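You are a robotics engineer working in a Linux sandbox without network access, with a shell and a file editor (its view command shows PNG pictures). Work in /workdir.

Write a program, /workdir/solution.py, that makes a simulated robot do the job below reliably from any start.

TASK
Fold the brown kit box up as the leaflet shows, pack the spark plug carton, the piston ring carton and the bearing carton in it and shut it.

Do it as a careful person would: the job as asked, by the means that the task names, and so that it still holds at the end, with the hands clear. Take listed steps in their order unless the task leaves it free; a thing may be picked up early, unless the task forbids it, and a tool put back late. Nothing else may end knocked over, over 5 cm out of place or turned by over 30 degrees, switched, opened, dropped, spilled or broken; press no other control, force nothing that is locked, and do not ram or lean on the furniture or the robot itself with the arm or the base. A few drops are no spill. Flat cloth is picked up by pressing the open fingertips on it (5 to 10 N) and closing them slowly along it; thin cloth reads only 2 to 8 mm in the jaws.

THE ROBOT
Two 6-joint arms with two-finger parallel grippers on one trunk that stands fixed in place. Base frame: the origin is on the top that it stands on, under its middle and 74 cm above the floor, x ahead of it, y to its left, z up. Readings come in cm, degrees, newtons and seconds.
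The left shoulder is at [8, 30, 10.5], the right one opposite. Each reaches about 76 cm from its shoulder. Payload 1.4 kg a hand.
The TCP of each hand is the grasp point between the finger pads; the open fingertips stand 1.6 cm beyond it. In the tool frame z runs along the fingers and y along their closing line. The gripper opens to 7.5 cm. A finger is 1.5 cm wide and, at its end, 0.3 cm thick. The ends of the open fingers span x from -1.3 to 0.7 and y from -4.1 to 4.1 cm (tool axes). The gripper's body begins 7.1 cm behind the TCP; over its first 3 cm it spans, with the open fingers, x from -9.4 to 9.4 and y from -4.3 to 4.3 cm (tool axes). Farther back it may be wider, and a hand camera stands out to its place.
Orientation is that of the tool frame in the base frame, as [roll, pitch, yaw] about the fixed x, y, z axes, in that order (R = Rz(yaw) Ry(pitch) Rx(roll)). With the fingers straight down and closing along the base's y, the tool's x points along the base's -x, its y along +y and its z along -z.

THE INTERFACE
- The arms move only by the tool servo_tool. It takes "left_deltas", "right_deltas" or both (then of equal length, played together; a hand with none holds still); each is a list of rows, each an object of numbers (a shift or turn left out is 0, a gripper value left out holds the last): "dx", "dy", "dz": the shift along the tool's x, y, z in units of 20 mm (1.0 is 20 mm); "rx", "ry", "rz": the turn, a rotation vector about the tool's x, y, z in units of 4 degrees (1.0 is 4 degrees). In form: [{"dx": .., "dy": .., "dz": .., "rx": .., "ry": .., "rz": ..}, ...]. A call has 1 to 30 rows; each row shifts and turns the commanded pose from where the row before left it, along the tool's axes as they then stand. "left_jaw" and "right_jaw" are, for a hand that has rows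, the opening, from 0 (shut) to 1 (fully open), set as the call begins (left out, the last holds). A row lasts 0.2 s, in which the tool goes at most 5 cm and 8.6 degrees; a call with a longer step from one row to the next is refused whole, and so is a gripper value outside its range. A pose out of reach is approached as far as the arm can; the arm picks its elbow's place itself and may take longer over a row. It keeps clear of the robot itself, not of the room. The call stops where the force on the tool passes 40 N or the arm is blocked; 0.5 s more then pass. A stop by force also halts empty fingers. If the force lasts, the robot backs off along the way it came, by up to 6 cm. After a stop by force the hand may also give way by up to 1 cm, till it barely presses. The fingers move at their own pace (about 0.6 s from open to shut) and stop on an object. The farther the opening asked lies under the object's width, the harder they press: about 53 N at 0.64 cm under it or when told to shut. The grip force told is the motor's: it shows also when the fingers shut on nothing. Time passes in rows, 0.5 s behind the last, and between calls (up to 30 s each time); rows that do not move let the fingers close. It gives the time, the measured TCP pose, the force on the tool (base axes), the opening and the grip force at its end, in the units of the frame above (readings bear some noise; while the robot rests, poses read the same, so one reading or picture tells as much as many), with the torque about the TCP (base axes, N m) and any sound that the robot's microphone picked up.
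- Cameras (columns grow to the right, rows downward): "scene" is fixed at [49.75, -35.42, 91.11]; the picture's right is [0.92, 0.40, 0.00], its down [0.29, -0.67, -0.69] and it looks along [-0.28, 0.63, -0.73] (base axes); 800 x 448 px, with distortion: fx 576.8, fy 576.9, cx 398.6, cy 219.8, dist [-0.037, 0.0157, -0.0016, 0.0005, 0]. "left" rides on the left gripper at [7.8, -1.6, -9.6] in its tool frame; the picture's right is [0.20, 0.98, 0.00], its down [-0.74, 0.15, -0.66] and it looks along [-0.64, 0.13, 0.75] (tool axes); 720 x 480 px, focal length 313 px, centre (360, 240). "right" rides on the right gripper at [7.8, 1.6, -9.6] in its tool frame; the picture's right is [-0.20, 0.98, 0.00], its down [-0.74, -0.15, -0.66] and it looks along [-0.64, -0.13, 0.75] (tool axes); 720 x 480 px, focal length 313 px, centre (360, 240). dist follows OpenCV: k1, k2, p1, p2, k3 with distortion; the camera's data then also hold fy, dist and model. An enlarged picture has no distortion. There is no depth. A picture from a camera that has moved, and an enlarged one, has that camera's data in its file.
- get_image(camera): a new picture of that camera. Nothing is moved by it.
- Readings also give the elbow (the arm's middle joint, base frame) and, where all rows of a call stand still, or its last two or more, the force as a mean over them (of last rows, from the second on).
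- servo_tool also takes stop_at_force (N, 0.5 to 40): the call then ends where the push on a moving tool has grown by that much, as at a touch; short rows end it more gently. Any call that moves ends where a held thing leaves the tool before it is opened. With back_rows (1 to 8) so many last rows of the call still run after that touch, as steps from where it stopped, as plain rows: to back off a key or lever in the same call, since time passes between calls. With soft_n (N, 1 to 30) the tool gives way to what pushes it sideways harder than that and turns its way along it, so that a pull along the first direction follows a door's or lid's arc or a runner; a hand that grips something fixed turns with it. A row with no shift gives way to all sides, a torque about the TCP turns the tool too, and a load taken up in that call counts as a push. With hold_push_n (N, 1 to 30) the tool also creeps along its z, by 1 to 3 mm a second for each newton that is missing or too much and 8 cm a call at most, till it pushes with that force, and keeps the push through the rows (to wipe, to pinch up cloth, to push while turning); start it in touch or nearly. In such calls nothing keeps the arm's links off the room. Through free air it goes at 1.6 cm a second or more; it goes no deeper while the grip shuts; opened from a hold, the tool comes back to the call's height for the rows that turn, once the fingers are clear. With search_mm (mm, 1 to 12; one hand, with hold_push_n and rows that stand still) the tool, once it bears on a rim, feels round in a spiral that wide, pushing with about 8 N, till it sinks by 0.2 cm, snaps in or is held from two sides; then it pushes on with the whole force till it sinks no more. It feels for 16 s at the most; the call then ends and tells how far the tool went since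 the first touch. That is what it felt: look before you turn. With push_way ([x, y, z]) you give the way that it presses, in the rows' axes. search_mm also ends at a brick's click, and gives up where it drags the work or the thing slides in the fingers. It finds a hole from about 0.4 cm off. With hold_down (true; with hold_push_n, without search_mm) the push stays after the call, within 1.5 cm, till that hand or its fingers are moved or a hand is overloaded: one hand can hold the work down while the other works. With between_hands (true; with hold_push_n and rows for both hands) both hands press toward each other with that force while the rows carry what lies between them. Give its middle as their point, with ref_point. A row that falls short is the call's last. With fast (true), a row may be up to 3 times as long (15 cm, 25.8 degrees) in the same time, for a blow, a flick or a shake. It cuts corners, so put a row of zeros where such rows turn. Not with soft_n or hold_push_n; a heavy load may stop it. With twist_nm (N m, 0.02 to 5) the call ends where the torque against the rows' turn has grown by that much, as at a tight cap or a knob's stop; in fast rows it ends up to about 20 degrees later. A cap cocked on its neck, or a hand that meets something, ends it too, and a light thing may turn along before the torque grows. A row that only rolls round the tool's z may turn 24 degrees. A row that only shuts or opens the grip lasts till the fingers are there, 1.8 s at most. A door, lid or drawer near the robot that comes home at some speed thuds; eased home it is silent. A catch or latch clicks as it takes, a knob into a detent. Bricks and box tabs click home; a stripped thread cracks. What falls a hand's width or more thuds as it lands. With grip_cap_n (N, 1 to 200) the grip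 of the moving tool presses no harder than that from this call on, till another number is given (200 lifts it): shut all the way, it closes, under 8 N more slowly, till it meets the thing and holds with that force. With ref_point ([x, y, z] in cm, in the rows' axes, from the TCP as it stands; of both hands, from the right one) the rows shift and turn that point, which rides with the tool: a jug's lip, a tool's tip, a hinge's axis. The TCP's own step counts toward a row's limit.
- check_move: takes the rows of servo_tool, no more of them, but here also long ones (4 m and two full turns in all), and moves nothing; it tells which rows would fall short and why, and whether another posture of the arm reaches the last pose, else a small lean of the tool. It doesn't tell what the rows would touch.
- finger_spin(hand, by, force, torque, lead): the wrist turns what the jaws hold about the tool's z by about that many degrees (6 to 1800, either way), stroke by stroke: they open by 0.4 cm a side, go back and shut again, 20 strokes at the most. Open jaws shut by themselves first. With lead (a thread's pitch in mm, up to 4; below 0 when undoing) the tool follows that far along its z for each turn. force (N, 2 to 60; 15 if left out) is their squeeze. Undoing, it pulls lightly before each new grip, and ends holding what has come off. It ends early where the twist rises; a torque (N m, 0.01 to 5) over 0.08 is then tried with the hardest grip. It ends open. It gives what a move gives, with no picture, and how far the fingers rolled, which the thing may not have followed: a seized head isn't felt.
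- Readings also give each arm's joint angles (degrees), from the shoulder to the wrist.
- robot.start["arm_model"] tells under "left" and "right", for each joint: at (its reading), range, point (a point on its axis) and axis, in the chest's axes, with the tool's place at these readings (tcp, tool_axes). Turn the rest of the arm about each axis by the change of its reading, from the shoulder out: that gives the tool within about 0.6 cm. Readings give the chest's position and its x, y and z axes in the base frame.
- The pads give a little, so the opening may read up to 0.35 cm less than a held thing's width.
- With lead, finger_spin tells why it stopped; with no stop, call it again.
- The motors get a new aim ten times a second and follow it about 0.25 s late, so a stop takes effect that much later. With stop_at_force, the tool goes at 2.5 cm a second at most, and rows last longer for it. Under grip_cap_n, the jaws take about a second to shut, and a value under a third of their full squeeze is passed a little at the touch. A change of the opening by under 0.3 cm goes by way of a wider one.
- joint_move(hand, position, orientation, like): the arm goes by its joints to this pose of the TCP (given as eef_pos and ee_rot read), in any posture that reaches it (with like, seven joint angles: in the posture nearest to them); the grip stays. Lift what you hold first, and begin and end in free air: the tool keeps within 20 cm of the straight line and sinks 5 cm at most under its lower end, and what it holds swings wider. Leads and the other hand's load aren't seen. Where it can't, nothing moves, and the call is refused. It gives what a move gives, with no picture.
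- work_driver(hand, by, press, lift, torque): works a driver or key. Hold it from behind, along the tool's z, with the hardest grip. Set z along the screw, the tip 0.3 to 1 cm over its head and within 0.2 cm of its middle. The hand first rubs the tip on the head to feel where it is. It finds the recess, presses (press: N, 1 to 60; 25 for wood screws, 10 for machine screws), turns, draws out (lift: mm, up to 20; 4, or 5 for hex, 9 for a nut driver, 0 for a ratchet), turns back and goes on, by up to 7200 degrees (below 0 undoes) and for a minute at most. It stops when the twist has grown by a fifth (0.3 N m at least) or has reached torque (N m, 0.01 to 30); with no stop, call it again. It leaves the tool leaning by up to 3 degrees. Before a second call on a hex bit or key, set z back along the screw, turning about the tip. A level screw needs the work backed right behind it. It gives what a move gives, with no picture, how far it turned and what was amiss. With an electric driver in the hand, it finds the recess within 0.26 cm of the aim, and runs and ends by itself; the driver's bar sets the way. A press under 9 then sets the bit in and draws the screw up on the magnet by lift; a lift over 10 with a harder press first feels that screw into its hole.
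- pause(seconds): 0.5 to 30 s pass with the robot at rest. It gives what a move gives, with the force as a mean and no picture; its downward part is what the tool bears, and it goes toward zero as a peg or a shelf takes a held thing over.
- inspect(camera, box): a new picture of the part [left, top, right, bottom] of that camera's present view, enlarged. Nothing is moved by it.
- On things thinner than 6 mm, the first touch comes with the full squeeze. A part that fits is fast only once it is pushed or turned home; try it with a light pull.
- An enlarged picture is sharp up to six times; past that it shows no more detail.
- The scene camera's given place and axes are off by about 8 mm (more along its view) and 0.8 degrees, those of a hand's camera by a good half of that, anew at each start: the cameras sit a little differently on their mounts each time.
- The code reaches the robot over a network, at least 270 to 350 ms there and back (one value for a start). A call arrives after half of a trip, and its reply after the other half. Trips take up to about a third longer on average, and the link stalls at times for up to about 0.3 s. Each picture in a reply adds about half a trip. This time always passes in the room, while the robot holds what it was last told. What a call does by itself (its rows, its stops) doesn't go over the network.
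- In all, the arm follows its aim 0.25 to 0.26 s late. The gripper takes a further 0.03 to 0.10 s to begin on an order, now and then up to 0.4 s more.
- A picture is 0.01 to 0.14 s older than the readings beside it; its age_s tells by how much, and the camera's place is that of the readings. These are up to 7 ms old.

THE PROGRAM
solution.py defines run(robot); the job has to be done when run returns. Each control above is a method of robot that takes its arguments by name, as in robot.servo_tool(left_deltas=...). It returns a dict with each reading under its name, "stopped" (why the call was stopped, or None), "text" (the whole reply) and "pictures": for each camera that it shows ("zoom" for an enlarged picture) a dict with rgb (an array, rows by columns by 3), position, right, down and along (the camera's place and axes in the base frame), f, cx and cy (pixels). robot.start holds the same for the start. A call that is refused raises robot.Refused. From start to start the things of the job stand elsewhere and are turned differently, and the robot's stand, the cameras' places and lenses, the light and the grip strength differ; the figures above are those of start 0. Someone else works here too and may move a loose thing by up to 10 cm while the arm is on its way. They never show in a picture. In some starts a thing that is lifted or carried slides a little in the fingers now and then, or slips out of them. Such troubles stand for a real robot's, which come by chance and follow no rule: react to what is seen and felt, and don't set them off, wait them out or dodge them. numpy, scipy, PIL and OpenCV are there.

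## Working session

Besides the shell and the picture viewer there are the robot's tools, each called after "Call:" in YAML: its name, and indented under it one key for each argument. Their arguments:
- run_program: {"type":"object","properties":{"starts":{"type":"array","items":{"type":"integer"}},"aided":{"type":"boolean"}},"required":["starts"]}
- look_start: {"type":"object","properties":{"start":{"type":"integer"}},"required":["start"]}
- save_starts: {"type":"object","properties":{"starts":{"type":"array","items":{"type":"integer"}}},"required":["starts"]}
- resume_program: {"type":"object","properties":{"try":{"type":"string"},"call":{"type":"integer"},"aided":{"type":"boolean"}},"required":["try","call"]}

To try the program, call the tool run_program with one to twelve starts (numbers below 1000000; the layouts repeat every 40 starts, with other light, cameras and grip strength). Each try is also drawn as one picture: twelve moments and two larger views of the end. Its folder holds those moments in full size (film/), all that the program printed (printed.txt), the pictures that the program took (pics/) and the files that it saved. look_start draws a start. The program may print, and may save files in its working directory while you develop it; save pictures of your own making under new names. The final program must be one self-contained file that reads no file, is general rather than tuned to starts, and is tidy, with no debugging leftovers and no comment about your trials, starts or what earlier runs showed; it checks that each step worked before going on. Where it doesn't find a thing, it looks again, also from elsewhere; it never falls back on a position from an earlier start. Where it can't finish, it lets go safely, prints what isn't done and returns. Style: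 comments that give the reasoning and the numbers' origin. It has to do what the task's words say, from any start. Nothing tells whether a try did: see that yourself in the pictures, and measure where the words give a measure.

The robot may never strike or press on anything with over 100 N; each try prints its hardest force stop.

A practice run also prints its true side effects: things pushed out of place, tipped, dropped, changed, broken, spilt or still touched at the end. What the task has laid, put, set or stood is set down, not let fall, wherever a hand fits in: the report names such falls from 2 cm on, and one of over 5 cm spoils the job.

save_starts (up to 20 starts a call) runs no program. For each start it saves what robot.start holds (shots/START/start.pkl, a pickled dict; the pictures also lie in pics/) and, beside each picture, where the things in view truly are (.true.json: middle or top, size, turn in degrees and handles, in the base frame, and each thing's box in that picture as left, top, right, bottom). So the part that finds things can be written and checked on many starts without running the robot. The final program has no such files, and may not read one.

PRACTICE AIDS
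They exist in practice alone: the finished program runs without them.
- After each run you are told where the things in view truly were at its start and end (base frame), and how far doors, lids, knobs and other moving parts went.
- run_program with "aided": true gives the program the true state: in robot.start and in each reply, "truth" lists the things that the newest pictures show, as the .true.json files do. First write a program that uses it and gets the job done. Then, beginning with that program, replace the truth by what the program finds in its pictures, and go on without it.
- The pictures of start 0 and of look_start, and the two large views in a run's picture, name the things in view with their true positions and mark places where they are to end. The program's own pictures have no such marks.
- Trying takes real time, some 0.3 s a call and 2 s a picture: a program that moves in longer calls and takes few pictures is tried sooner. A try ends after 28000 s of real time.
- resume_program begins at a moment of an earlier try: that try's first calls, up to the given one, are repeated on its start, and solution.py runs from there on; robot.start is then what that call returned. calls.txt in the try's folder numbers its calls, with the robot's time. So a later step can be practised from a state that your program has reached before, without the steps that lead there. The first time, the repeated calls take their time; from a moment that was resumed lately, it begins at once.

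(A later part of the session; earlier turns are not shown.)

```bash
cd /workdir; cat src/c_rig.py
```

```text
# ---------------------------------------------------------------- moving


class Trouble(Exception):
    """A move that did not go as planned; the step may be tried again."""


def wrist_terms(T, hand):
    """Bearing, distance and height of the fingertips from the arm's root; the wrist's pitch, swing and roll."""
    q, tip = joints(T, hand), apply(T, TIP * Z) - arm_root(hand) * (1, 1, 0)
    return vec(-SIDE[hand] * atan2(tip[1], tip[0]), np.hypot(*tip[:2]), tip[2], 180 - q[1:4].sum(), q[4], q[5])


def from_wrist_terms(terms, hand):
    """The pose for wrist_terms. High up the wrist cannot point down, so the fingers tip outward as needed."""
    bearing, distance, height, pitch, swing, roll = terms
    for pitch in pitch + np.arange(0, 90, 2):
        frames = link_frames(vec(0, 0, 90, 90 - pitch, swing, roll), "left")[0]
        aside = (frames[6] @ vec(0, 0, TIP, 1) - frames[5, :, 3])[1]
        heading = bearing + np.degrees(np.arcsin(np.clip(aside / distance, -1, 1)))
        axes = tool_pose(vec(heading, 0, 90, 90 - pitch, swing, roll), hand)[:3, :3]
        tip = arm_root(hand) * (1, 1, 0) + vec(distance * cos(bearing), -SIDE[hand] * distance * sin(bearing), height)
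        T = pose(axes, tip - TIP * axes[:, 2])
        if joints(T, hand)[3] < JOINT_MAX[3] - 6:
            break
    return T


def parked(hand):
    return from_wrist_terms(vec(-10, 28, 15, 10, 90, 0), hand)


def row_shares(A, B, opening, step, turn):
    """The shares of the way from A to B at which its rows end. The fingertips go down to the bench
    at 2 cm a second; at 5 the bump alone can pass the 40 N that stop a move."""
    shares = np.linspace(0, 1, 41)
    start, end = (apply(T, TIP * Z)[2] - abs(T[2, 1]) * opening / 2 for T in (A, B))
    landing = -np.diff(np.clip(start + shares * (end - start), -0.7, 1.4)) / 0.4
    plain = max(np.linalg.norm((B - A)[:3, 3]) / step, np.linalg.norm(turn_vector(A, B)) / turn, 0.1)
    rows = np.cumsum([0, *np.maximum(plain * np.diff(shares), landing)])
    return np.interp(np.linspace(0, rows[-1], int(rows[-1]) + 2)[1:], rows, shares)


def detours():
    """Bulges for a way in wrist terms, the smallest first."""
    bulges = np.random.default_rng(0).uniform((-45, -10, 0, -25, -30, -40), (20, 14, 10, 30, 30, 40), (60, 6))
    return bulges * np.linspace(0, 1, 60)[:, None] ** 0.5


class Arms:
    """Moves the hands through true poses: it allows for the arms' errors and the joints' friction."""

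    def __init__(self, robot):
        self.robot, self.reply = robot, robot.start
        self.errors = {hand: np.zeros(12) for hand in HANDS}
        self.aim = {hand: self.read_joints(hand) for hand in HANDS}
        self.sent = {hand: tool_pose(self.aim[hand], hand) for hand in HANDS}
        self.lead = {hand: np.zeros(6) for hand in HANDS}
        self.shut = dict.fromkeys(HANDS, False)
        self.heard = ""
        self.safe_height = 9

    def read_joints(self, hand):
        axes = Rotation.from_euler("xyz", self.reply[hand + "_ee_rot"], degrees=True).as_matrix()
        return joints(pose(axes, self.reply[hand + "_eef_pos"]), hand)

    def posture(self, hand):
        return joints(self.pose(hand), hand)

    def pose(self, hand):
        return true_pose(self.read_joints(hand), self.errors[hand], hand)

    def aimed(self, hand):
        return true_pose(self.aim[hand], self.errors[hand], hand)

    def opening(self, hand):
        return self.reply[hand + "_opening"]

    def height(self, hand):
        return apply(self.pose(hand), TIP * Z)[2]

    def move(self, hand, way=(), jaw=None, grip=None, step=3.0, turn=7.0, still=0):
        """Leads a hand through a list of poses, by step cm and turn degrees a row at most.
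        Jaw is the opening in cm, set as the move begins."""
        way, path = [self.aimed(hand), *(way or [self.aimed(hand)])], []
        for A, B in zip(way, way[1:]):
            path += [between(A, B, share) for share in row_shares(A, B, self.opening(hand), step, turn)]
        path += path[-1:] * still
        orders = {"grip_cap_n": grip} if grip else {}
        if jaw is not None:
            # Jaws that let go open wider than what they hold, also if that is thicker than expected.
            least = self.opening(hand) + 1 if jaw and self.shut[hand] else 0
            orders[hand + "_jaw"], self.shut[hand] = float(min(max(jaw, least) / OPEN, 1)), not jaw
        while path:
            self.reply = self.robot.servo_tool(**orders, **{hand + "_deltas": [self.row(hand, T) for T in path[:30]]})
            self.heard += self.reply["text"]
            stopped = self.reply["stopped"] or "out of reach" in self.reply["text"] and "a pose was out of reach"
            path = path[self.carry_on(stopped, OTHER[hand]) if stopped else 30:]

    def carry_on(self, stopped, resting):
        """Any stop lets both hands go slack where they are. Card that folds in the jaws can pass for a thing
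        that left them; then the resting hand takes up its load again and the move goes on. Gives the rows done."""
        aim = self.aimed(resting)
        for hand in HANDS:
            self.aim[hand], self.lead[hand] = self.read_joints(hand), np.zeros(6)
            self.sent[hand] = tool_pose(self.aim[hand], hand)
        if "left the tool" not in stopped:
            raise Trouble(stopped)
        self.move(resting, [aim])
        row = re.search(r"row (\d+)", stopped)
        return int(row[1]) - 1 if row else 30

    def row(self, hand, T):
        """The next row toward T. Each joint's aim leads by its friction lag, the way it last went."""
        q = reading_for(T, self.errors[hand], hand)
        change = np.clip(2 * (q - self.aim[hand]), -FRICTION_LAG, FRICTION_LAG)
        limit = np.maximum(FRICTION_LAG, abs(self.lead[hand]) - abs(q - self.aim[hand]) / 30)
        self.lead[hand] = np.clip(self.lead[hand] + change, -limit, limit)
        self.aim[hand], last = q, self.sent[hand]
        goal = tool_pose(np.clip(q + self.lead[hand], JOINT_MIN + 1, JOINT_MAX - 1), hand)
        shift, turn = last[:3, :3].T @ (goal - last)[:3, 3], turn_vector(last, goal)
        # A row may go 5 cm and 8.6 degrees; what is over is made up in the next.
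        shift, turn = shift / max(1, np.linalg.norm(shift) / 4.9), turn / max(1, np.linalg.norm(turn) / 8.5)
        self.sent[hand] = last @ pose(rot(turn, 1), shift)
        return dict(zip(("dx", "dy", "dz", "rx", "ry", "rz"), map(float, (*shift / 2, *turn / 4))))

    def settle(self, hand):
        """Friction varies, and leaves the fingers some 3 mm off. This leads each joint on by what it lacks."""
        for attempt in range(2):
            if np.linalg.norm((self.aimed(hand) - self.pose(hand))[:3, 3]) < 0.15:
                return
            miss, lead = self.aim[hand] - self.read_joints(hand), self.lead[hand]
            needed = np.sign(miss) * np.clip((lead + miss) * np.sign(miss), 0.7 * FRICTION_LAG, 1.5)
            self.lead[hand] = np.where(abs(miss) > 0.08, needed, lead)
            self.move(hand)

    def route(self, hand, goal):
        """A way to goal, or to over it, with the fingertips at a safe height, and its room to the robot and the other arm."""
        start, end = wrist_terms(self.aimed(hand), hand), wrist_terms(goal, hand)
        other = self.posture(OTHER[hand])
        best = (-np.inf, None)
        for bulge in detours():
            count = 3 + int(max((abs(end - start) + 3 * abs(bulge)) * (2, 3, 1, 1, 1, 1))) // 18
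            way = []
            for share in np.linspace(0, 1, count):
                terms = start + share * (end - start)
                terms[2] = max(terms[2], self.safe_height)
                way.append(from_wrist_terms(terms + sin(180 * share) * bulge, hand))
            q = np.array([joints(T, hand) for T in way])
            rooms = np.minimum(own_room(q, hand), arms_gap({hand: q, OTHER[hand]: other}))
            # No way can have more room than its ends.
            room = rooms.min() + max(0, 1.5 - min(rooms[[0, -1]]))
            if room > best[0] + 0.2:
                best = (room, way)
            if room > 1.4:
                break
        return best[1], best[0]

    def travel(self, hand, goal, jaw=None):
        way, room = self.route(hand, goal)
        if room < 0:
            raise Trouble(f"the {hand} hand has no free way")
        self.move(hand, way, jaw, step=4.5, turn=8)

    def park(self, hand):
        if abs(joints(parked(hand), hand) - self.posture(hand)).max() > 5:
            self.travel(hand, parked(hand))

    def back_off(self):
        """Opens the jaws a little and draws each low hand out along its fingers, or else straight up."""
        for hand in HANDS:
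            T, opening = self.pose(hand), max(3, self.opening(hand) + 1)
            for way in (Z - 4 * T[:3, 2], 5 * Z) if self.height(hand) < self.safe_height else ():
                goal = pose(place=way) @ T
                with suppress(Trouble):
                    self.move(hand, [goal], opening, step=0.8)
                    break
```

```bash
cd /workdir; cat src/d_sight.py
```

```text
# ---------------------------------------------------------------- pictures

# Corners of a finger and of the gripper's body in the tool frame, to blank them out of the hand's own pictures.
FINGER = vec(*[(x, y, TIP - back) for x, thick, back in (
    (0.7, 0.4, 0), (-0.7, 0.4, 0), (0.8, 2, 5.6), (-5.9, 1, 5.6), (0.8, 2, 8.7), (-8, 2, 8.7)) for y in (0, thick)])
PALM = vec(*choices((-9.4, 1), (-4.5, 4.5), (-6.8, -11)))
LOAD = vec(*choices((-4, 4), (-0.5, 0.5), (-0.3, 2)))  # a carton in the jaws; y is in shares of their opening


def drawn(pieces, shape):
    mask = np.zeros(shape, np.uint8)
    for corners in pieces:
        cv2.fillConvexPoly(mask, cv2.convexHull((16 * corners).astype(np.int32)), 1, shift=4)
    return mask


def sampled(image, pixels):
    return cv2.remap(image, pixels.astype(np.float32), None, cv2.INTER_LINEAR)


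def ramp(values, middle, width):
    return np.clip((values - middle) / width, -1, 1)


def bench_colour(rgb):
    """Nearly all that is not bench is warmer than it, so the bench lies low in the order of warmth."""
    colours = rgb[::4, ::4].reshape(-1, 3) + 3.0
    colours = colours[(colours.max(1) < 235) & (colours.max(1) > 60)]
    colours /= colours.mean(1, keepdims=True)
    order = np.argsort(colours[:, 0] - colours[:, 2])
    return np.median(colours[order[len(order) // 7:len(order) // 3]], 0)


def camera_pose(picture):
    axes = Rotation.from_matrix(np.c_[picture["right"], picture["down"], picture["along"]]).as_matrix()
    return pose(axes, picture["position"])


class Lens:
    """A hand's camera as it is said to sit on the tool."""

    def __init__(self, picture, tool):
        self.mount = np.linalg.inv(tool) @ camera_pose(picture)
        self.focal, self.centre = picture["f"], vec(picture["cx"], picture["cy"]) - 0.5
        self.shape = picture["rgb"].shape[:2]

    def rays(self):
        """The unit rays through every fourth pixel."""
        pixels = np.moveaxis(np.indices(self.shape)[::-1, 2::4, 2::4], 0, 2)
        rays = np.insert(pixels - self.centre, 2, self.focal, 2)
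        return rays / np.linalg.norm(rays, axis=2, keepdims=True)

    def pixels(self, points):
        return points[..., :2] / np.maximum(points[..., 2:], 0.5) * self.focal + self.centre

    def past_gripper(self, opening, shut=False):
        finger = FINGER + opening / 2 * Y
        parts = [PALM, finger, finger * (1, -1, 1)] + [LOAD * (1, opening, 1)] * (shut and opening > 1)
        parts = [self.pixels(apply(np.linalg.inv(self.mount), part)) for part in parts]
        return cv2.erode(1 - drawn(parts, self.shape), np.ones((27, 27)))


class View:
    """One picture. Free is where the robot does not show in it."""

    def __init__(self, picture, lens, grey, arms, hand):
        self.rgb = cv2.GaussianBlur(picture["rgb"].astype(np.float32), (0, 0), 0.8)
        self.lens, self.grey, self.hand = lens, grey, hand
        self.reading = joints(camera_pose(picture) @ np.linalg.inv(lens.mount), hand)
        self.camera, self.colours = arms.pose(hand) @ lens.mount, {}
        self.free = lens.past_gripper(arms.opening(hand), arms.shut[hand])
        for arm, balls in ((hand, BALL_LINK < 4), (OTHER[hand], BALL_LINK > 0)):
            centres = apply(np.linalg.inv(self.camera), ball_centres(arms.posture(arm), arm)[0, balls])
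            tangents = np.sqrt(np.maximum((centres ** 2).sum(1) - (BALL_RADIUS[balls] + 0.5) ** 2, 1))
            self.free &= cv2.resize(np.uint8((lens.rays() @ centres.T < tangents).all(2)), lens.shape[::-1])
        self.free = cv2.erode(self.free, np.ones((9, 9)), borderValue=0)

    def pixels(self, points):
        return self.lens.pixels((points - self.camera[:3, 3]) @ self.camera[:3, :3])

    def shows(self, colour):
        """For each pixel, from -1 (not this colour) to 1; 0 where it cannot tell. With the bench taken as grey,
        card has a warmth of 0.12 or more in any light until it is overexposed."""
        if colour not in self.colours:
            balanced = (self.rgb + 3) / self.grey
            red, green, blue = np.moveaxis(balanced / balanced.sum(2, keepdims=True), 2, 0)
            glare = ramp(self.rgb[..., 0], max(np.percentile(self.rgb[..., 0], 97), 235) - 8, 6)
            signs = {"brown": np.maximum(ramp(red - blue, 0.06, 0.03), np.minimum(glare, 0.4)),
                     "yellow": ramp(np.minimum(red, 2 * green - red) - blue, 0.085, 0.04),
                     "blue": ramp(np.minimum(blue - red, 2 * (blue - green)), 0.05, 0.03),
                     "green": ramp(green - np.maximum(red, blue), 0.035, 0.02)}
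            if colour == "black":  # the tray is darker than the bench round it and, unlike a shadow, less green
                plain = np.float32(self.free * (np.max(list(signs.values()), 0) < 0))
                tone = np.log(self.rgb.sum(2) + 10) + 70 * cv2.blur(green, (7, 7))
                around = cv2.blur(tone * plain, (301, 301)) / (cv2.blur(plain, (301, 301)) + 1e-6)
                sign = np.where(plain, ramp(around - tone, 0.25, 0.2), -0.3 * signs["brown"])
            else:
                sign = signs[colour]
            if colour != "brown":  # closes up the cartons' print
                sign = cv2.morphologyEx(sign, cv2.MORPH_CLOSE, np.ones((9, 9)))
            self.colours[colour] = np.float32(sign * self.free)
        return self.colours[colour]

    def edges_of(self, box):
        """The edge samples in sight, each on the face that is turned to the camera: their panels,
        their places on the blank, their pixels and the way out of the panel in the picture."""
        to_panels = np.linalg.inv(vec(*box.panels.values()))
        eyes = to_panels[:, :3] @ self.camera[:, 3] - CARD / 2 * Z
        inner = eyes[EDGE_PANEL, 2] > 0
        points = EDGE_POINT - 0.12 * (inner & (EDGE_CREASE > 0))[:, None] * EDGE_OUTWARD
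        points[:, 2] = CARD * inner
        places = box.edge_points(EDGE_PANEL, points)
        pixels = self.pixels(places)
        seen = (sampled(self.free, pixels[None])[0] > 0) & (vec(90, *box.angles.values())[EDGE_CREASE] > 45)
        for number, (to_panel, eye, panel) in enumerate(zip(to_panels, eyes, PANELS.values())):
            local = apply(to_panel, places[seen]) - CARD / 2 * Z
            share = local[:, 2] / (local[:, 2] - eye[2])
            crossing = (local + share[:, None] * (eye - local))[:, :2]
            seen[seen] = (EDGE_PANEL[seen] == number) | (abs(share - 0.5) > 0.5) | ~within(panel[3], crossing, 0.1)
        panel, points, pixels, outward = EDGE_PANEL[seen], points[seen], pixels[seen], EDGE_OUTWARD[seen] / 100
        along, out = (self.pixels(box.edge_points(panel, points + way)) - pixels
                      for way in (outward[:, (1, 0, 2, 3)] * (-1, 1, 0, 0), outward))
        normals = along[:, ::-1] * (1, -1) / np.linalg.norm(along, axis=1)[:, None]
        return panel, points, pixels, normals * np.sign((normals * out).sum(1))[:, None]

    def nearest_edges(self, pixels, normals, reach):
        """How far along each normal the clearest edge near by lies, and how clear it is, from 0 to 1.
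        Cut edges and slits are dark, so a step to the darker counts more."""
        steps = np.arange(-reach - 2, reach + 2.1, 0.5)
        profiles = sampled(self.rgb, np.clip(pixels[:, None] + normals[:, None] * steps[:, None],
                                             0, np.flip(self.free.shape) - 1))
        slopes = (profiles[:, 4:] - profiles[:, :-4]) / (profiles[..., 0].mean(1)[:, None, None] + 50)
        strength = np.linalg.norm(slopes, axis=2) * np.where(slopes[..., 0] < 0, 1, 0.5)
        peaks = (strength * (strength == ndimage.maximum_filter1d(strength, 5)))[:, 2:-2]
        best = np.argmax(peaks ** 0.5 * np.exp(-0.7 * (steps[4:-4] / reach) ** 2), 1)
        return steps[4:-4][best], ramp(peaks[np.arange(len(best)), best], 0.06, 0.03) / 2 + 0.5

    def likeness(self, box):
        """Square centimetres of card that the box would explain, and edge samples borne out, less those that are not."""
        covered = drawn(map(self.pixels, box.pieces()), self.free.shape)
        scale = np.linalg.norm((self.camera - box.frame)[:3, 3]) / self.lens.focal
        area = cv2.mean(self.shows("brown"), covered)[0] * cv2.countNonZero(covered) * scale ** 2
        *_, pixels, normals = self.edges_of(box)
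        if not len(pixels):
            return area
        offsets, clear = self.nearest_edges(pixels, normals, 3)
        return area + np.sum(clear / (1 + (offsets / 3) ** 2) - 0.4)


def locate(views, thing, spread, turns, cell):
    """Where, within spread of its place, the thing covers most of its colour and has least of it round about,
    and how well, up to 1; then the next best places. The pictures are laid flat on the bench for that."""
    reach = int(np.linalg.norm(np.vstack(thing.pieces()) - thing.frame[:3, 3], axis=1).max() * 1.2 / cell) + 8
    count = int(spread / cell)
    steps = cell * np.arange(-count - reach, count + reach + 1)
    middle = vec(*thing.place[:2], thing.level)
    cells = middle + np.stack([*np.meshgrid(steps, steps), np.zeros((len(steps),) * 2)], 2)
    scores = np.zeros((len(turns), 2 * count + 1, 2 * count + 1), np.float32)
    for view in views:
        flat = sampled(view.shows(thing.colour), view.pixels(cells))
        # In a wide search the line of sight is not known yet; then the thing is taken as seen from above.
        eye = view.camera[:3, 3] - middle if spread < 20 else 1000 * Z
        for score, turn in zip(scores, turns):
            rays = [piece - middle - eye for piece in thing.at(thing.place + turn * Z).pieces()]
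            shape = drawn([(eye + ray * eye[2] / np.maximum(-ray[:, 2:], 1))[:, :2] / cell + reach for ray in rays],
                          (2 * reach + 1,) * 2)
            rim = cv2.dilate(shape, np.ones((5, 5))) - shape
            pattern = np.float32(shape - rim * min(1.0, 0.8 * shape.sum() / rim.sum()))
            score += cv2.matchTemplate(flat, pattern / abs(pattern).sum(), cv2.TM_CCORR)
    while True:
        turn, y, x = np.unravel_index(np.argmax(scores), scores.shape)
        yield thing.at(thing.place + ((x - count) * cell, (y - count) * cell, turns[turn])), scores.max()
        scores[abs(wrap(turns - turns[turn], thing.period)) < 50, max(y - 15, 0):y + 16, max(x - 15, 0):x + 16] = -9


def search(views, thing):
    """The likeliest places of a thing on the whole bench."""
    size = np.ptp(np.vstack(thing.pieces()), axis=0).max()
    places = locate(views, thing.at((26, 0, 0)), 66, np.arange(-180, 180, 10), 0.5 + size / 70)
    return [found for found, _ in itertools.islice(places, 60) if 3 < found.place[0] < FAR_LIMIT + 3][:10] or [thing]


def spot(views, block, spread, least=0.42):
    """The tray or a carton, if the pictures show it that well within spread of where it was.
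    Pictures that agree need not each be as clear as a single one."""
    turn = min(10 * spread, 90)
    found, _ = next(locate(views, block, spread, np.arange(-turn, turn + 1, 10), 0.4))
    found, score = next(locate(views, found, 1.5, np.arange(-12, 13, 1.5), 0.15))
    return found if score > least * np.sqrt(len(views)) else None


def best_angles(view, box, names):
    """Tries each of these creases through its range, with a little favour for the angle that was expected."""
    expected = box.angles
    for name in names + names[:-1]:
        low = -45 if "ear" in name else -3
        box = max((box.folded({name: angle}) for angle in (box.angles[name], *range(low, 112, 3))),
                  key=lambda each: view.likeness(each) - min(abs(each.angles[name] - expected[name]) / 8, 4))
    return box


# ---------------------------------------------------------------- keeping track

# What is estimated. For each arm the errors of its joints' zeros, of its root and of its camera's seat;
# the box's place and folds; and the play of the joints in the newest picture.
ARM = {"left": slice(0, 18), "right": slice(18, 36)}
PLACE, ANGLES, PLAY = slice(36, 39), slice(39, 53), slice(53, 59)
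ARM_ERRORS = (1, 1, 1, 2.2, 2.2, 3) + (0.5,) * 3 + (0.6,) * 3 + (0.4,) * 3 + (0.3,) * 3
ANYWHERE = (10, 10, 30)
Fit = namedtuple("Fit", "state covariance box seen borne surprise")


def view_postures():
    """A spread of postures for looking; the wrist's pitch is drawn in place of its joint."""
    q = np.random.default_rng(0).uniform((-45, -20, 30, -15, 40, -100), (85, 70, 135, 55, 140, 100), (30000, 6))
    q[:, 3] = 180 - q[:, 1:4].sum(1)
    q = np.vstack([some[own_room(some, "left") > 2.5] for some in np.split(q, 60)])
    return q, link_frames(q, "left")[:, 6, 2] @ vec(0, 0, TIP, 1)


class Eyes:
    """Finds things with the hands' cameras. Every picture of the box also tells of the arms' errors, which a
    Kalman filter gathers, so the hands get more exact as the work goes on."""

    def __init__(self, arms):
        self.arms = arms
        self.state, self.covariance = np.zeros(PLAY.stop), np.diag(vec(*2 * ARM_ERRORS, *23 * (1,)) ** 2)
        self.state[[10, 28]] = -0.6  # both roots are pitched alike by the arms' weight
        self.postures, self.heights = view_postures()
        pictures = arms.robot.start["pictures"]
        self.lenses = {hand: Lens(pictures[hand], arms.sent[hand]) for hand in HANDS}
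        self.first_pictures = {hand: [pictures[hand]["rgb"]] for hand in HANDS}
        self.greys, self.locked = {}, {}  # the bench's colour in each camera; the angles that can no longer change

    def aim_view(self, view, state):
        errors = state[ARM[view.hand]]
        view.camera = true_pose(view.reading + state[PLAY], errors, view.hand) @ view.lens.mount @ misplaced(errors[12:])

    def picture(self, hand):
        picture = self.arms.robot.get_image(camera=hand)["pictures"][hand]
        pictures = self.first_pictures[hand]
        if len(pictures) < 7 and self.arms.opening(hand) > OPEN - 0.1:
            pictures.append(picture["rgb"])
            self.greys[hand] = np.median([bench_colour(rgb) for rgb in pictures], 0)
            if len(pictures) == 7:
                self.seat_camera(hand)
        view = View(picture, self.lenses[hand], self.greys[hand], self.arms, hand)
        self.state[PLAY] = 0
        self.aim_view(view, self.state)
        return view

    def seat_camera(self, hand):
        """Learns how the camera sits from the fingertips: their outline is what all pictures have in common."""
        slopes = [ndimage.gaussian_gradient_magnitude(np.log(rgb.mean(2) + 10), 0.8) for rgb in self.first_pictures[hand]]
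        labels = ndimage.label(np.median(slopes, 0) > 0.035, np.ones((3, 3)))[0]
        outline = np.argwhere((labels > 0) & (np.bincount(labels.ravel())[labels] > 200))[:, ::-1]
        lens = self.lenses[hand]

        def tips(state):
            return lens.pixels(apply(np.linalg.inv(lens.mount @ misplaced(state[ARM[hand]][12:])),
                                     [(0.6, y, TIP) for y in (-3.85, 3.85)]))

        found = []
        for tip in tips(self.state):
            near = outline[abs(outline - tip).max(1) < 35]
            found.append(near[near[:, 1] < near[0, 1] + 3].mean(0) if len(near) else tip + 99)
        miss = (found - tips(self.state)).ravel()
        slope = np.array([(tips(self.state + nudge) - tips(self.state)).ravel() / 0.01 for nudge in 0.01 * np.eye(PLAY.stop)]).T
        weight = np.linalg.inv(slope @ self.covariance @ slope.T + 4 * np.eye(4))
        if miss @ weight @ miss < 25:
            gain = self.covariance @ slope.T @ weight
            self.believe(self.state + gain @ miss, self.covariance - gain @ slope @ self.covariance)

    def believe(self, state, covariance):
        self.state, self.covariance = state, covariance
        self.arms.errors = {hand: state[ARM[hand]] for hand in HANDS}

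    def forget(self, part, spread):
        """Takes a part of the state as known to within spread, whatever was seen before."""
        index = np.arange(PLAY.stop)[part]
        self.covariance[index] = self.covariance[:, index] = 0
        self.covariance[index, index] = np.square(spread)

    def best_view(self, hand, points, weights, motions, used):
        """The worth and the posture of the best view of weighted points: from above, near at hand, past the other
        arm, across the ways in which they may have moved, and unlike the postures used."""
        arms, lens, other = self.arms, self.lenses[hand], OTHER[hand]
        q = self.postures[self.heights > arms.safe_height + 1][:500000 // len(points)]
        if arms.height(hand) > arms.safe_height:
            q = np.vstack([q, arms.posture(hand)])
        cameras = link_frames(q, hand)[:, 6] * (1, SIDE[hand], 1, 1) @ lens.mount
        rays = points - cameras[:, None, :, 3]
        lengths = np.linalg.norm(rays, axis=2)
        pixels = np.clip(lens.pixels(rays @ cameras[:, :, :3]), 0, np.flip(lens.shape) - 1).astype(int)
        free = cv2.erode(lens.past_gripper(arms.opening(hand)), np.ones((21, 21)), borderValue=0)
        seen = (free[pixels[..., 1], pixels[..., 0]] * np.clip(-3 * rays[..., 2] / lengths - 0.9, 0, 1)
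                * np.minimum(1, 2 - 2 * ((rays * motions).sum(2) / lengths) ** 2)
                * np.minimum(1, 32 / lengths) * weights / np.sum(weights))
        cost = abs(q - arms.posture(hand)).max(1) / 700
        if used:
            cost -= 0.4 * np.minimum(np.linalg.norm((q[:, None] - used) * (1, 1, 1, 1, 1, 0.6), axis=2).min(1) / 90, 1)
        best = np.argsort(cost - seen.sum(1))[:300]
        balls = ball_centres(arms.posture(other), other) - cameras[best, None, :, 3]
        along = np.clip(rays[best] @ balls.transpose(0, 2, 1) / lengths[best, :, None] ** 2, 0, 1)
        hidden = (np.linalg.norm(along[..., None] * rays[best, :, None] - balls[:, None], axis=3) < BALL_RADIUS + 1).any(2)
        worth = (seen[best] * ~hidden).sum(1) - cost[best] - 9 * (arms_gap({hand: q[best], other: arms.posture(other)}) < 5)
        return worth.max(), q[best[np.argmax(worth)]], hand

    def view_of(self, points, weights=None, hands=HANDS, used=None, motions=0):
        """Brings a camera to where it sees the points. A hand that is still low over the work either
        takes the picture or gets out of it."""
        arms, used = self.arms, {} if used is None else used
        weights = np.ones(len(points)) if weights is None else weights
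        low = [hand for hand in HANDS if arms.height(hand) < arms.safe_height + 0.6]

        def best(hands):
            return max((self.best_view(hand, points, weights, motions, used.get(hand)) for hand in hands),
                       key=lambda view: view[0] + 0.1 * (view[2] in low))

        _, q, hand = best(hands)
        try:
            if OTHER[hand] in low or arms.route(hand, tool_pose(q, hand))[1] < 1:
                arms.park(OTHER[hand])
                q = best([hand])[1]
            if abs(q - arms.posture(hand)).max() > 0.1:
                arms.travel(hand, tool_pose(q, hand))
        except Trouble:
            arms.back_off()
        used.setdefault(hand, []).append(q)
        return self.picture(hand)

    def survey(self):
        """Pictures of all that the arms can reach of the bench."""
        points, views = vec(*choices(range(13, 41, 5), range(-62, 64, 5), [0])), []
        weights = np.ones(len(points))
        for hand in 3 * HANDS:
            views.append(self.view_of(points, weights * (1 + (points[:, 1] * SIDE[hand] > 0)), [hand]))
            weights[sampled(views[-1].free, views[-1].pixels(points)[None])[0] > 0] /= 8
        return views

    def fit(self, view, state, box, mean, reaches, skipped=()):
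        """Draws the box's edges to those of the picture, searching less widely each round (Gauss-Newton)."""
        state, prior = state.copy(), np.linalg.inv(self.covariance)
        state[PLACE], state[ANGLES] = box.place, list(box.angles.values())
        mean = mean.copy()
        mean[ANGLES] = state[ANGLES]
        varied = np.r_[ARM[view.hand], PLACE.start:PLAY.stop]

        def box_for(state):
            self.aim_view(view, state)
            return Box(state[PLACE], dict(zip(FOLDS, state[ANGLES])))

        for reach in reaches:
            panel, points, pixels, normals = view.edges_of(box_for(state))
            if len(panel) < 40:
                return None
            offsets, clear = view.nearest_edges(pixels, normals, reach)
            slopes = np.zeros((len(panel), len(state)))
            for index in varied:
                nudged = box_for(state + 0.01 * (np.arange(len(state)) == index))
                slopes[:, index] = ((view.pixels(nudged.edge_points(panel, points)) - pixels) * normals).sum(1) / 0.01
            # Neighbouring samples err alike, so each counts as if it were 2.5 pixels off.
            weights = clear / (1 + (3 * offsets / reach) ** 2) / max(2.5, reach / 2) ** 2
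            weights[swung_by(skipped)[panel]] = 0
            covariance = np.linalg.inv(prior + slopes.T * weights @ slopes)
            state += covariance @ (slopes.T @ (weights * offsets) + prior @ (mean - state))
        seen, borne = (np.bincount(panel, each, len(PANELS)) for each in (None, clear * (abs(offsets) < 2.1)))
        miss = (state - mean) * (np.arange(len(state)) < PLACE.stop)
        return Fit(state, covariance, box_for(state), seen, borne, miss @ prior @ miss)

    def fit_guess(self, view, guess, names, spread):
        """Fits first what is known of the box, then the named creases."""
        self.forget(ANGLES, [0.3 if name in self.locked else 10 if name in names else 0.3 + min(abs(angle) / 15, 2)
                             for name, angle in guess.angles.items()])
        self.aim_view(view, self.state)
        mean = self.state.copy()
        mean[PLACE] = guess.place
        box = next(locate([view], guess, spread, np.arange(-36, 37, 3), 0.5))[0] if spread else guess
        fit = self.fit(view, mean, box, mean, (20, 14, 9, 6, 4), names)
        return fit and self.fit(view, fit.state, best_angles(view, fit.box, names), mean, (6, 4, 3, 3))

    def match(self, view, guesses, names, spreads=(0, 12)):
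        """The best fit that starts from one of the guesses, or from the card near it, if the picture bears it out.
        Names are the creases that may have changed a lot."""
        self.forget(PLAY, 0.25)
        fits, sure = [], False
        for spread in spreads:
            for rank, guess in enumerate(guesses):
                fit = self.fit_guess(view, guess.folded(self.locked), names, spread)
                # Edges of card against card show less well than those against the bench.
                least = 0.62 if max(guess.angles.values()) > 45 else 0.78
                if fit and fit.borne.sum() > least * fit.seen.sum() and fit.surprise < 40:
                    fits.append((view.likeness(fit.box) - 4 * bool(rank), fit))
                    sure |= fit.borne.sum() > (least + 0.13) * fit.seen.sum() and not doubtful(fit, names)
            if sure:
                break
        return max(fits, key=first)[1] if fits else None

    def search_box(self, box, views):
        """Wood can pass for card, and the blank for itself turned round, so the edges decide."""
        self.forget(PLACE, ANYWHERE)
        fits = [self.match(view, [guess], [], [0]) for guess in search(views, box) for view in views]
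        fits = [(fit.borne.sum() - 0.7 * fit.seen.sum(), fit.box) for fit in fits if fit]
        return max(fits, key=first)[1] if fits else search(views, box)[0]

    def find_box(self, guesses, names=(), count=1):
        """Looks, from count sides or more, till the box's place and the named creases are sure."""
        used, names, good = {}, list(names), 0
        self.forget(PLACE, ANYWHERE)
        for attempt in range(count + 6):
            if attempt == 4 and not good:
                guesses = [self.search_box(guesses[0], self.survey()), *guesses]
                names = names or [name for name in FOLDS if guesses[0].angles[name] > 8]
            box, panel = guesses[0], EDGE_PANEL[EDGE_CREASE == 0][::5]
            wanted = swung_by(names)[panel]
            view = self.view_of(box.edge_points()[EDGE_CREASE == 0][::5], wanted + 0.7 * wanted.mean() + 0.01,
                                [HANDS[attempt % 2]] if count > 1 else HANDS, used,
                                vec(*(box.panels[name][:3, 2] * (name in names) for name in PANELS))[panel])
            if fit := self.match(view, guesses, names):
                self.believe(fit.state, fit.covariance)
                names, good = doubtful(fit, names), good + 1
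                guesses = [fit.box.folded({name: guess.angles[name] for name in names}) for guess in guesses[:1 + bool(names)]]
                if good >= count + 2 * bool(names):
                    return fit.box
        if good:
            return guesses[0]
        raise Trouble("the box is not to be seen")

    def glance(self, hand, *guesses, names=()):
        """The box as this hand sees it from where it is, or None if it is like none of the guesses."""
        self.forget(PLACE, (0.7, 0.7, 2))
        view = self.picture(hand)
        if len(view.edges_of(guesses[0])[0]) < 60:
            return guesses[0]
        fit = self.match(view, guesses, list(names), [0])
        return fit and fit.box

    def find_block(self, block):
        """Looks where the tray or a carton was last, from up to three sides, then all over the bench."""
        guesses = [block]
        for guess in guesses:
            around, used, views = Block(block.colour, block.size + (7, 7, 0), guess.place), {}, []
            for attempt in range(3):
                views.append(self.view_of(around.pieces(4)[0], used=used))
                if found := spot(views, guess, 14):
                    return found
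            if guess is block:
                guesses += search(self.survey(), block.at(block.place))[:3]
        raise Trouble(f"the {block.colour} {'carton' if block.foot else 'tray'} is not to be seen")

    def find_all(self):
        """The blank, the tray and the cartons. The blank comes first, since it shows how to read the other pictures."""
        views = self.survey()
        box = self.find_box([self.search_box(Box((0, 0, 0)), views)], count=6)
        for view in views:
            self.aim_view(view, self.state)
        cartons = {name: self.find_block(search(views, carton)[0]) for name, carton in CARTONS.items()}
        middle = np.median([carton.place for carton in cartons.values()], 0)
        tray, _ = next(locate(views, TRAY.at(middle), 12, np.arange(-90, 90, 10), 0.5))
        return box, self.find_block(tray), cartons


def doubtful(fit, names):
    """The creases whose angle the picture does not settle."""
    spreads = np.sqrt(np.diag(fit.covariance)[ANGLES])
    return [name for name, spread, seen, borne in zip(FOLDS, spreads, fit.seen[1:], fit.borne[1:])
            if name in names and (spread > 3 or borne < max(8, 0.55 * seen))]
```

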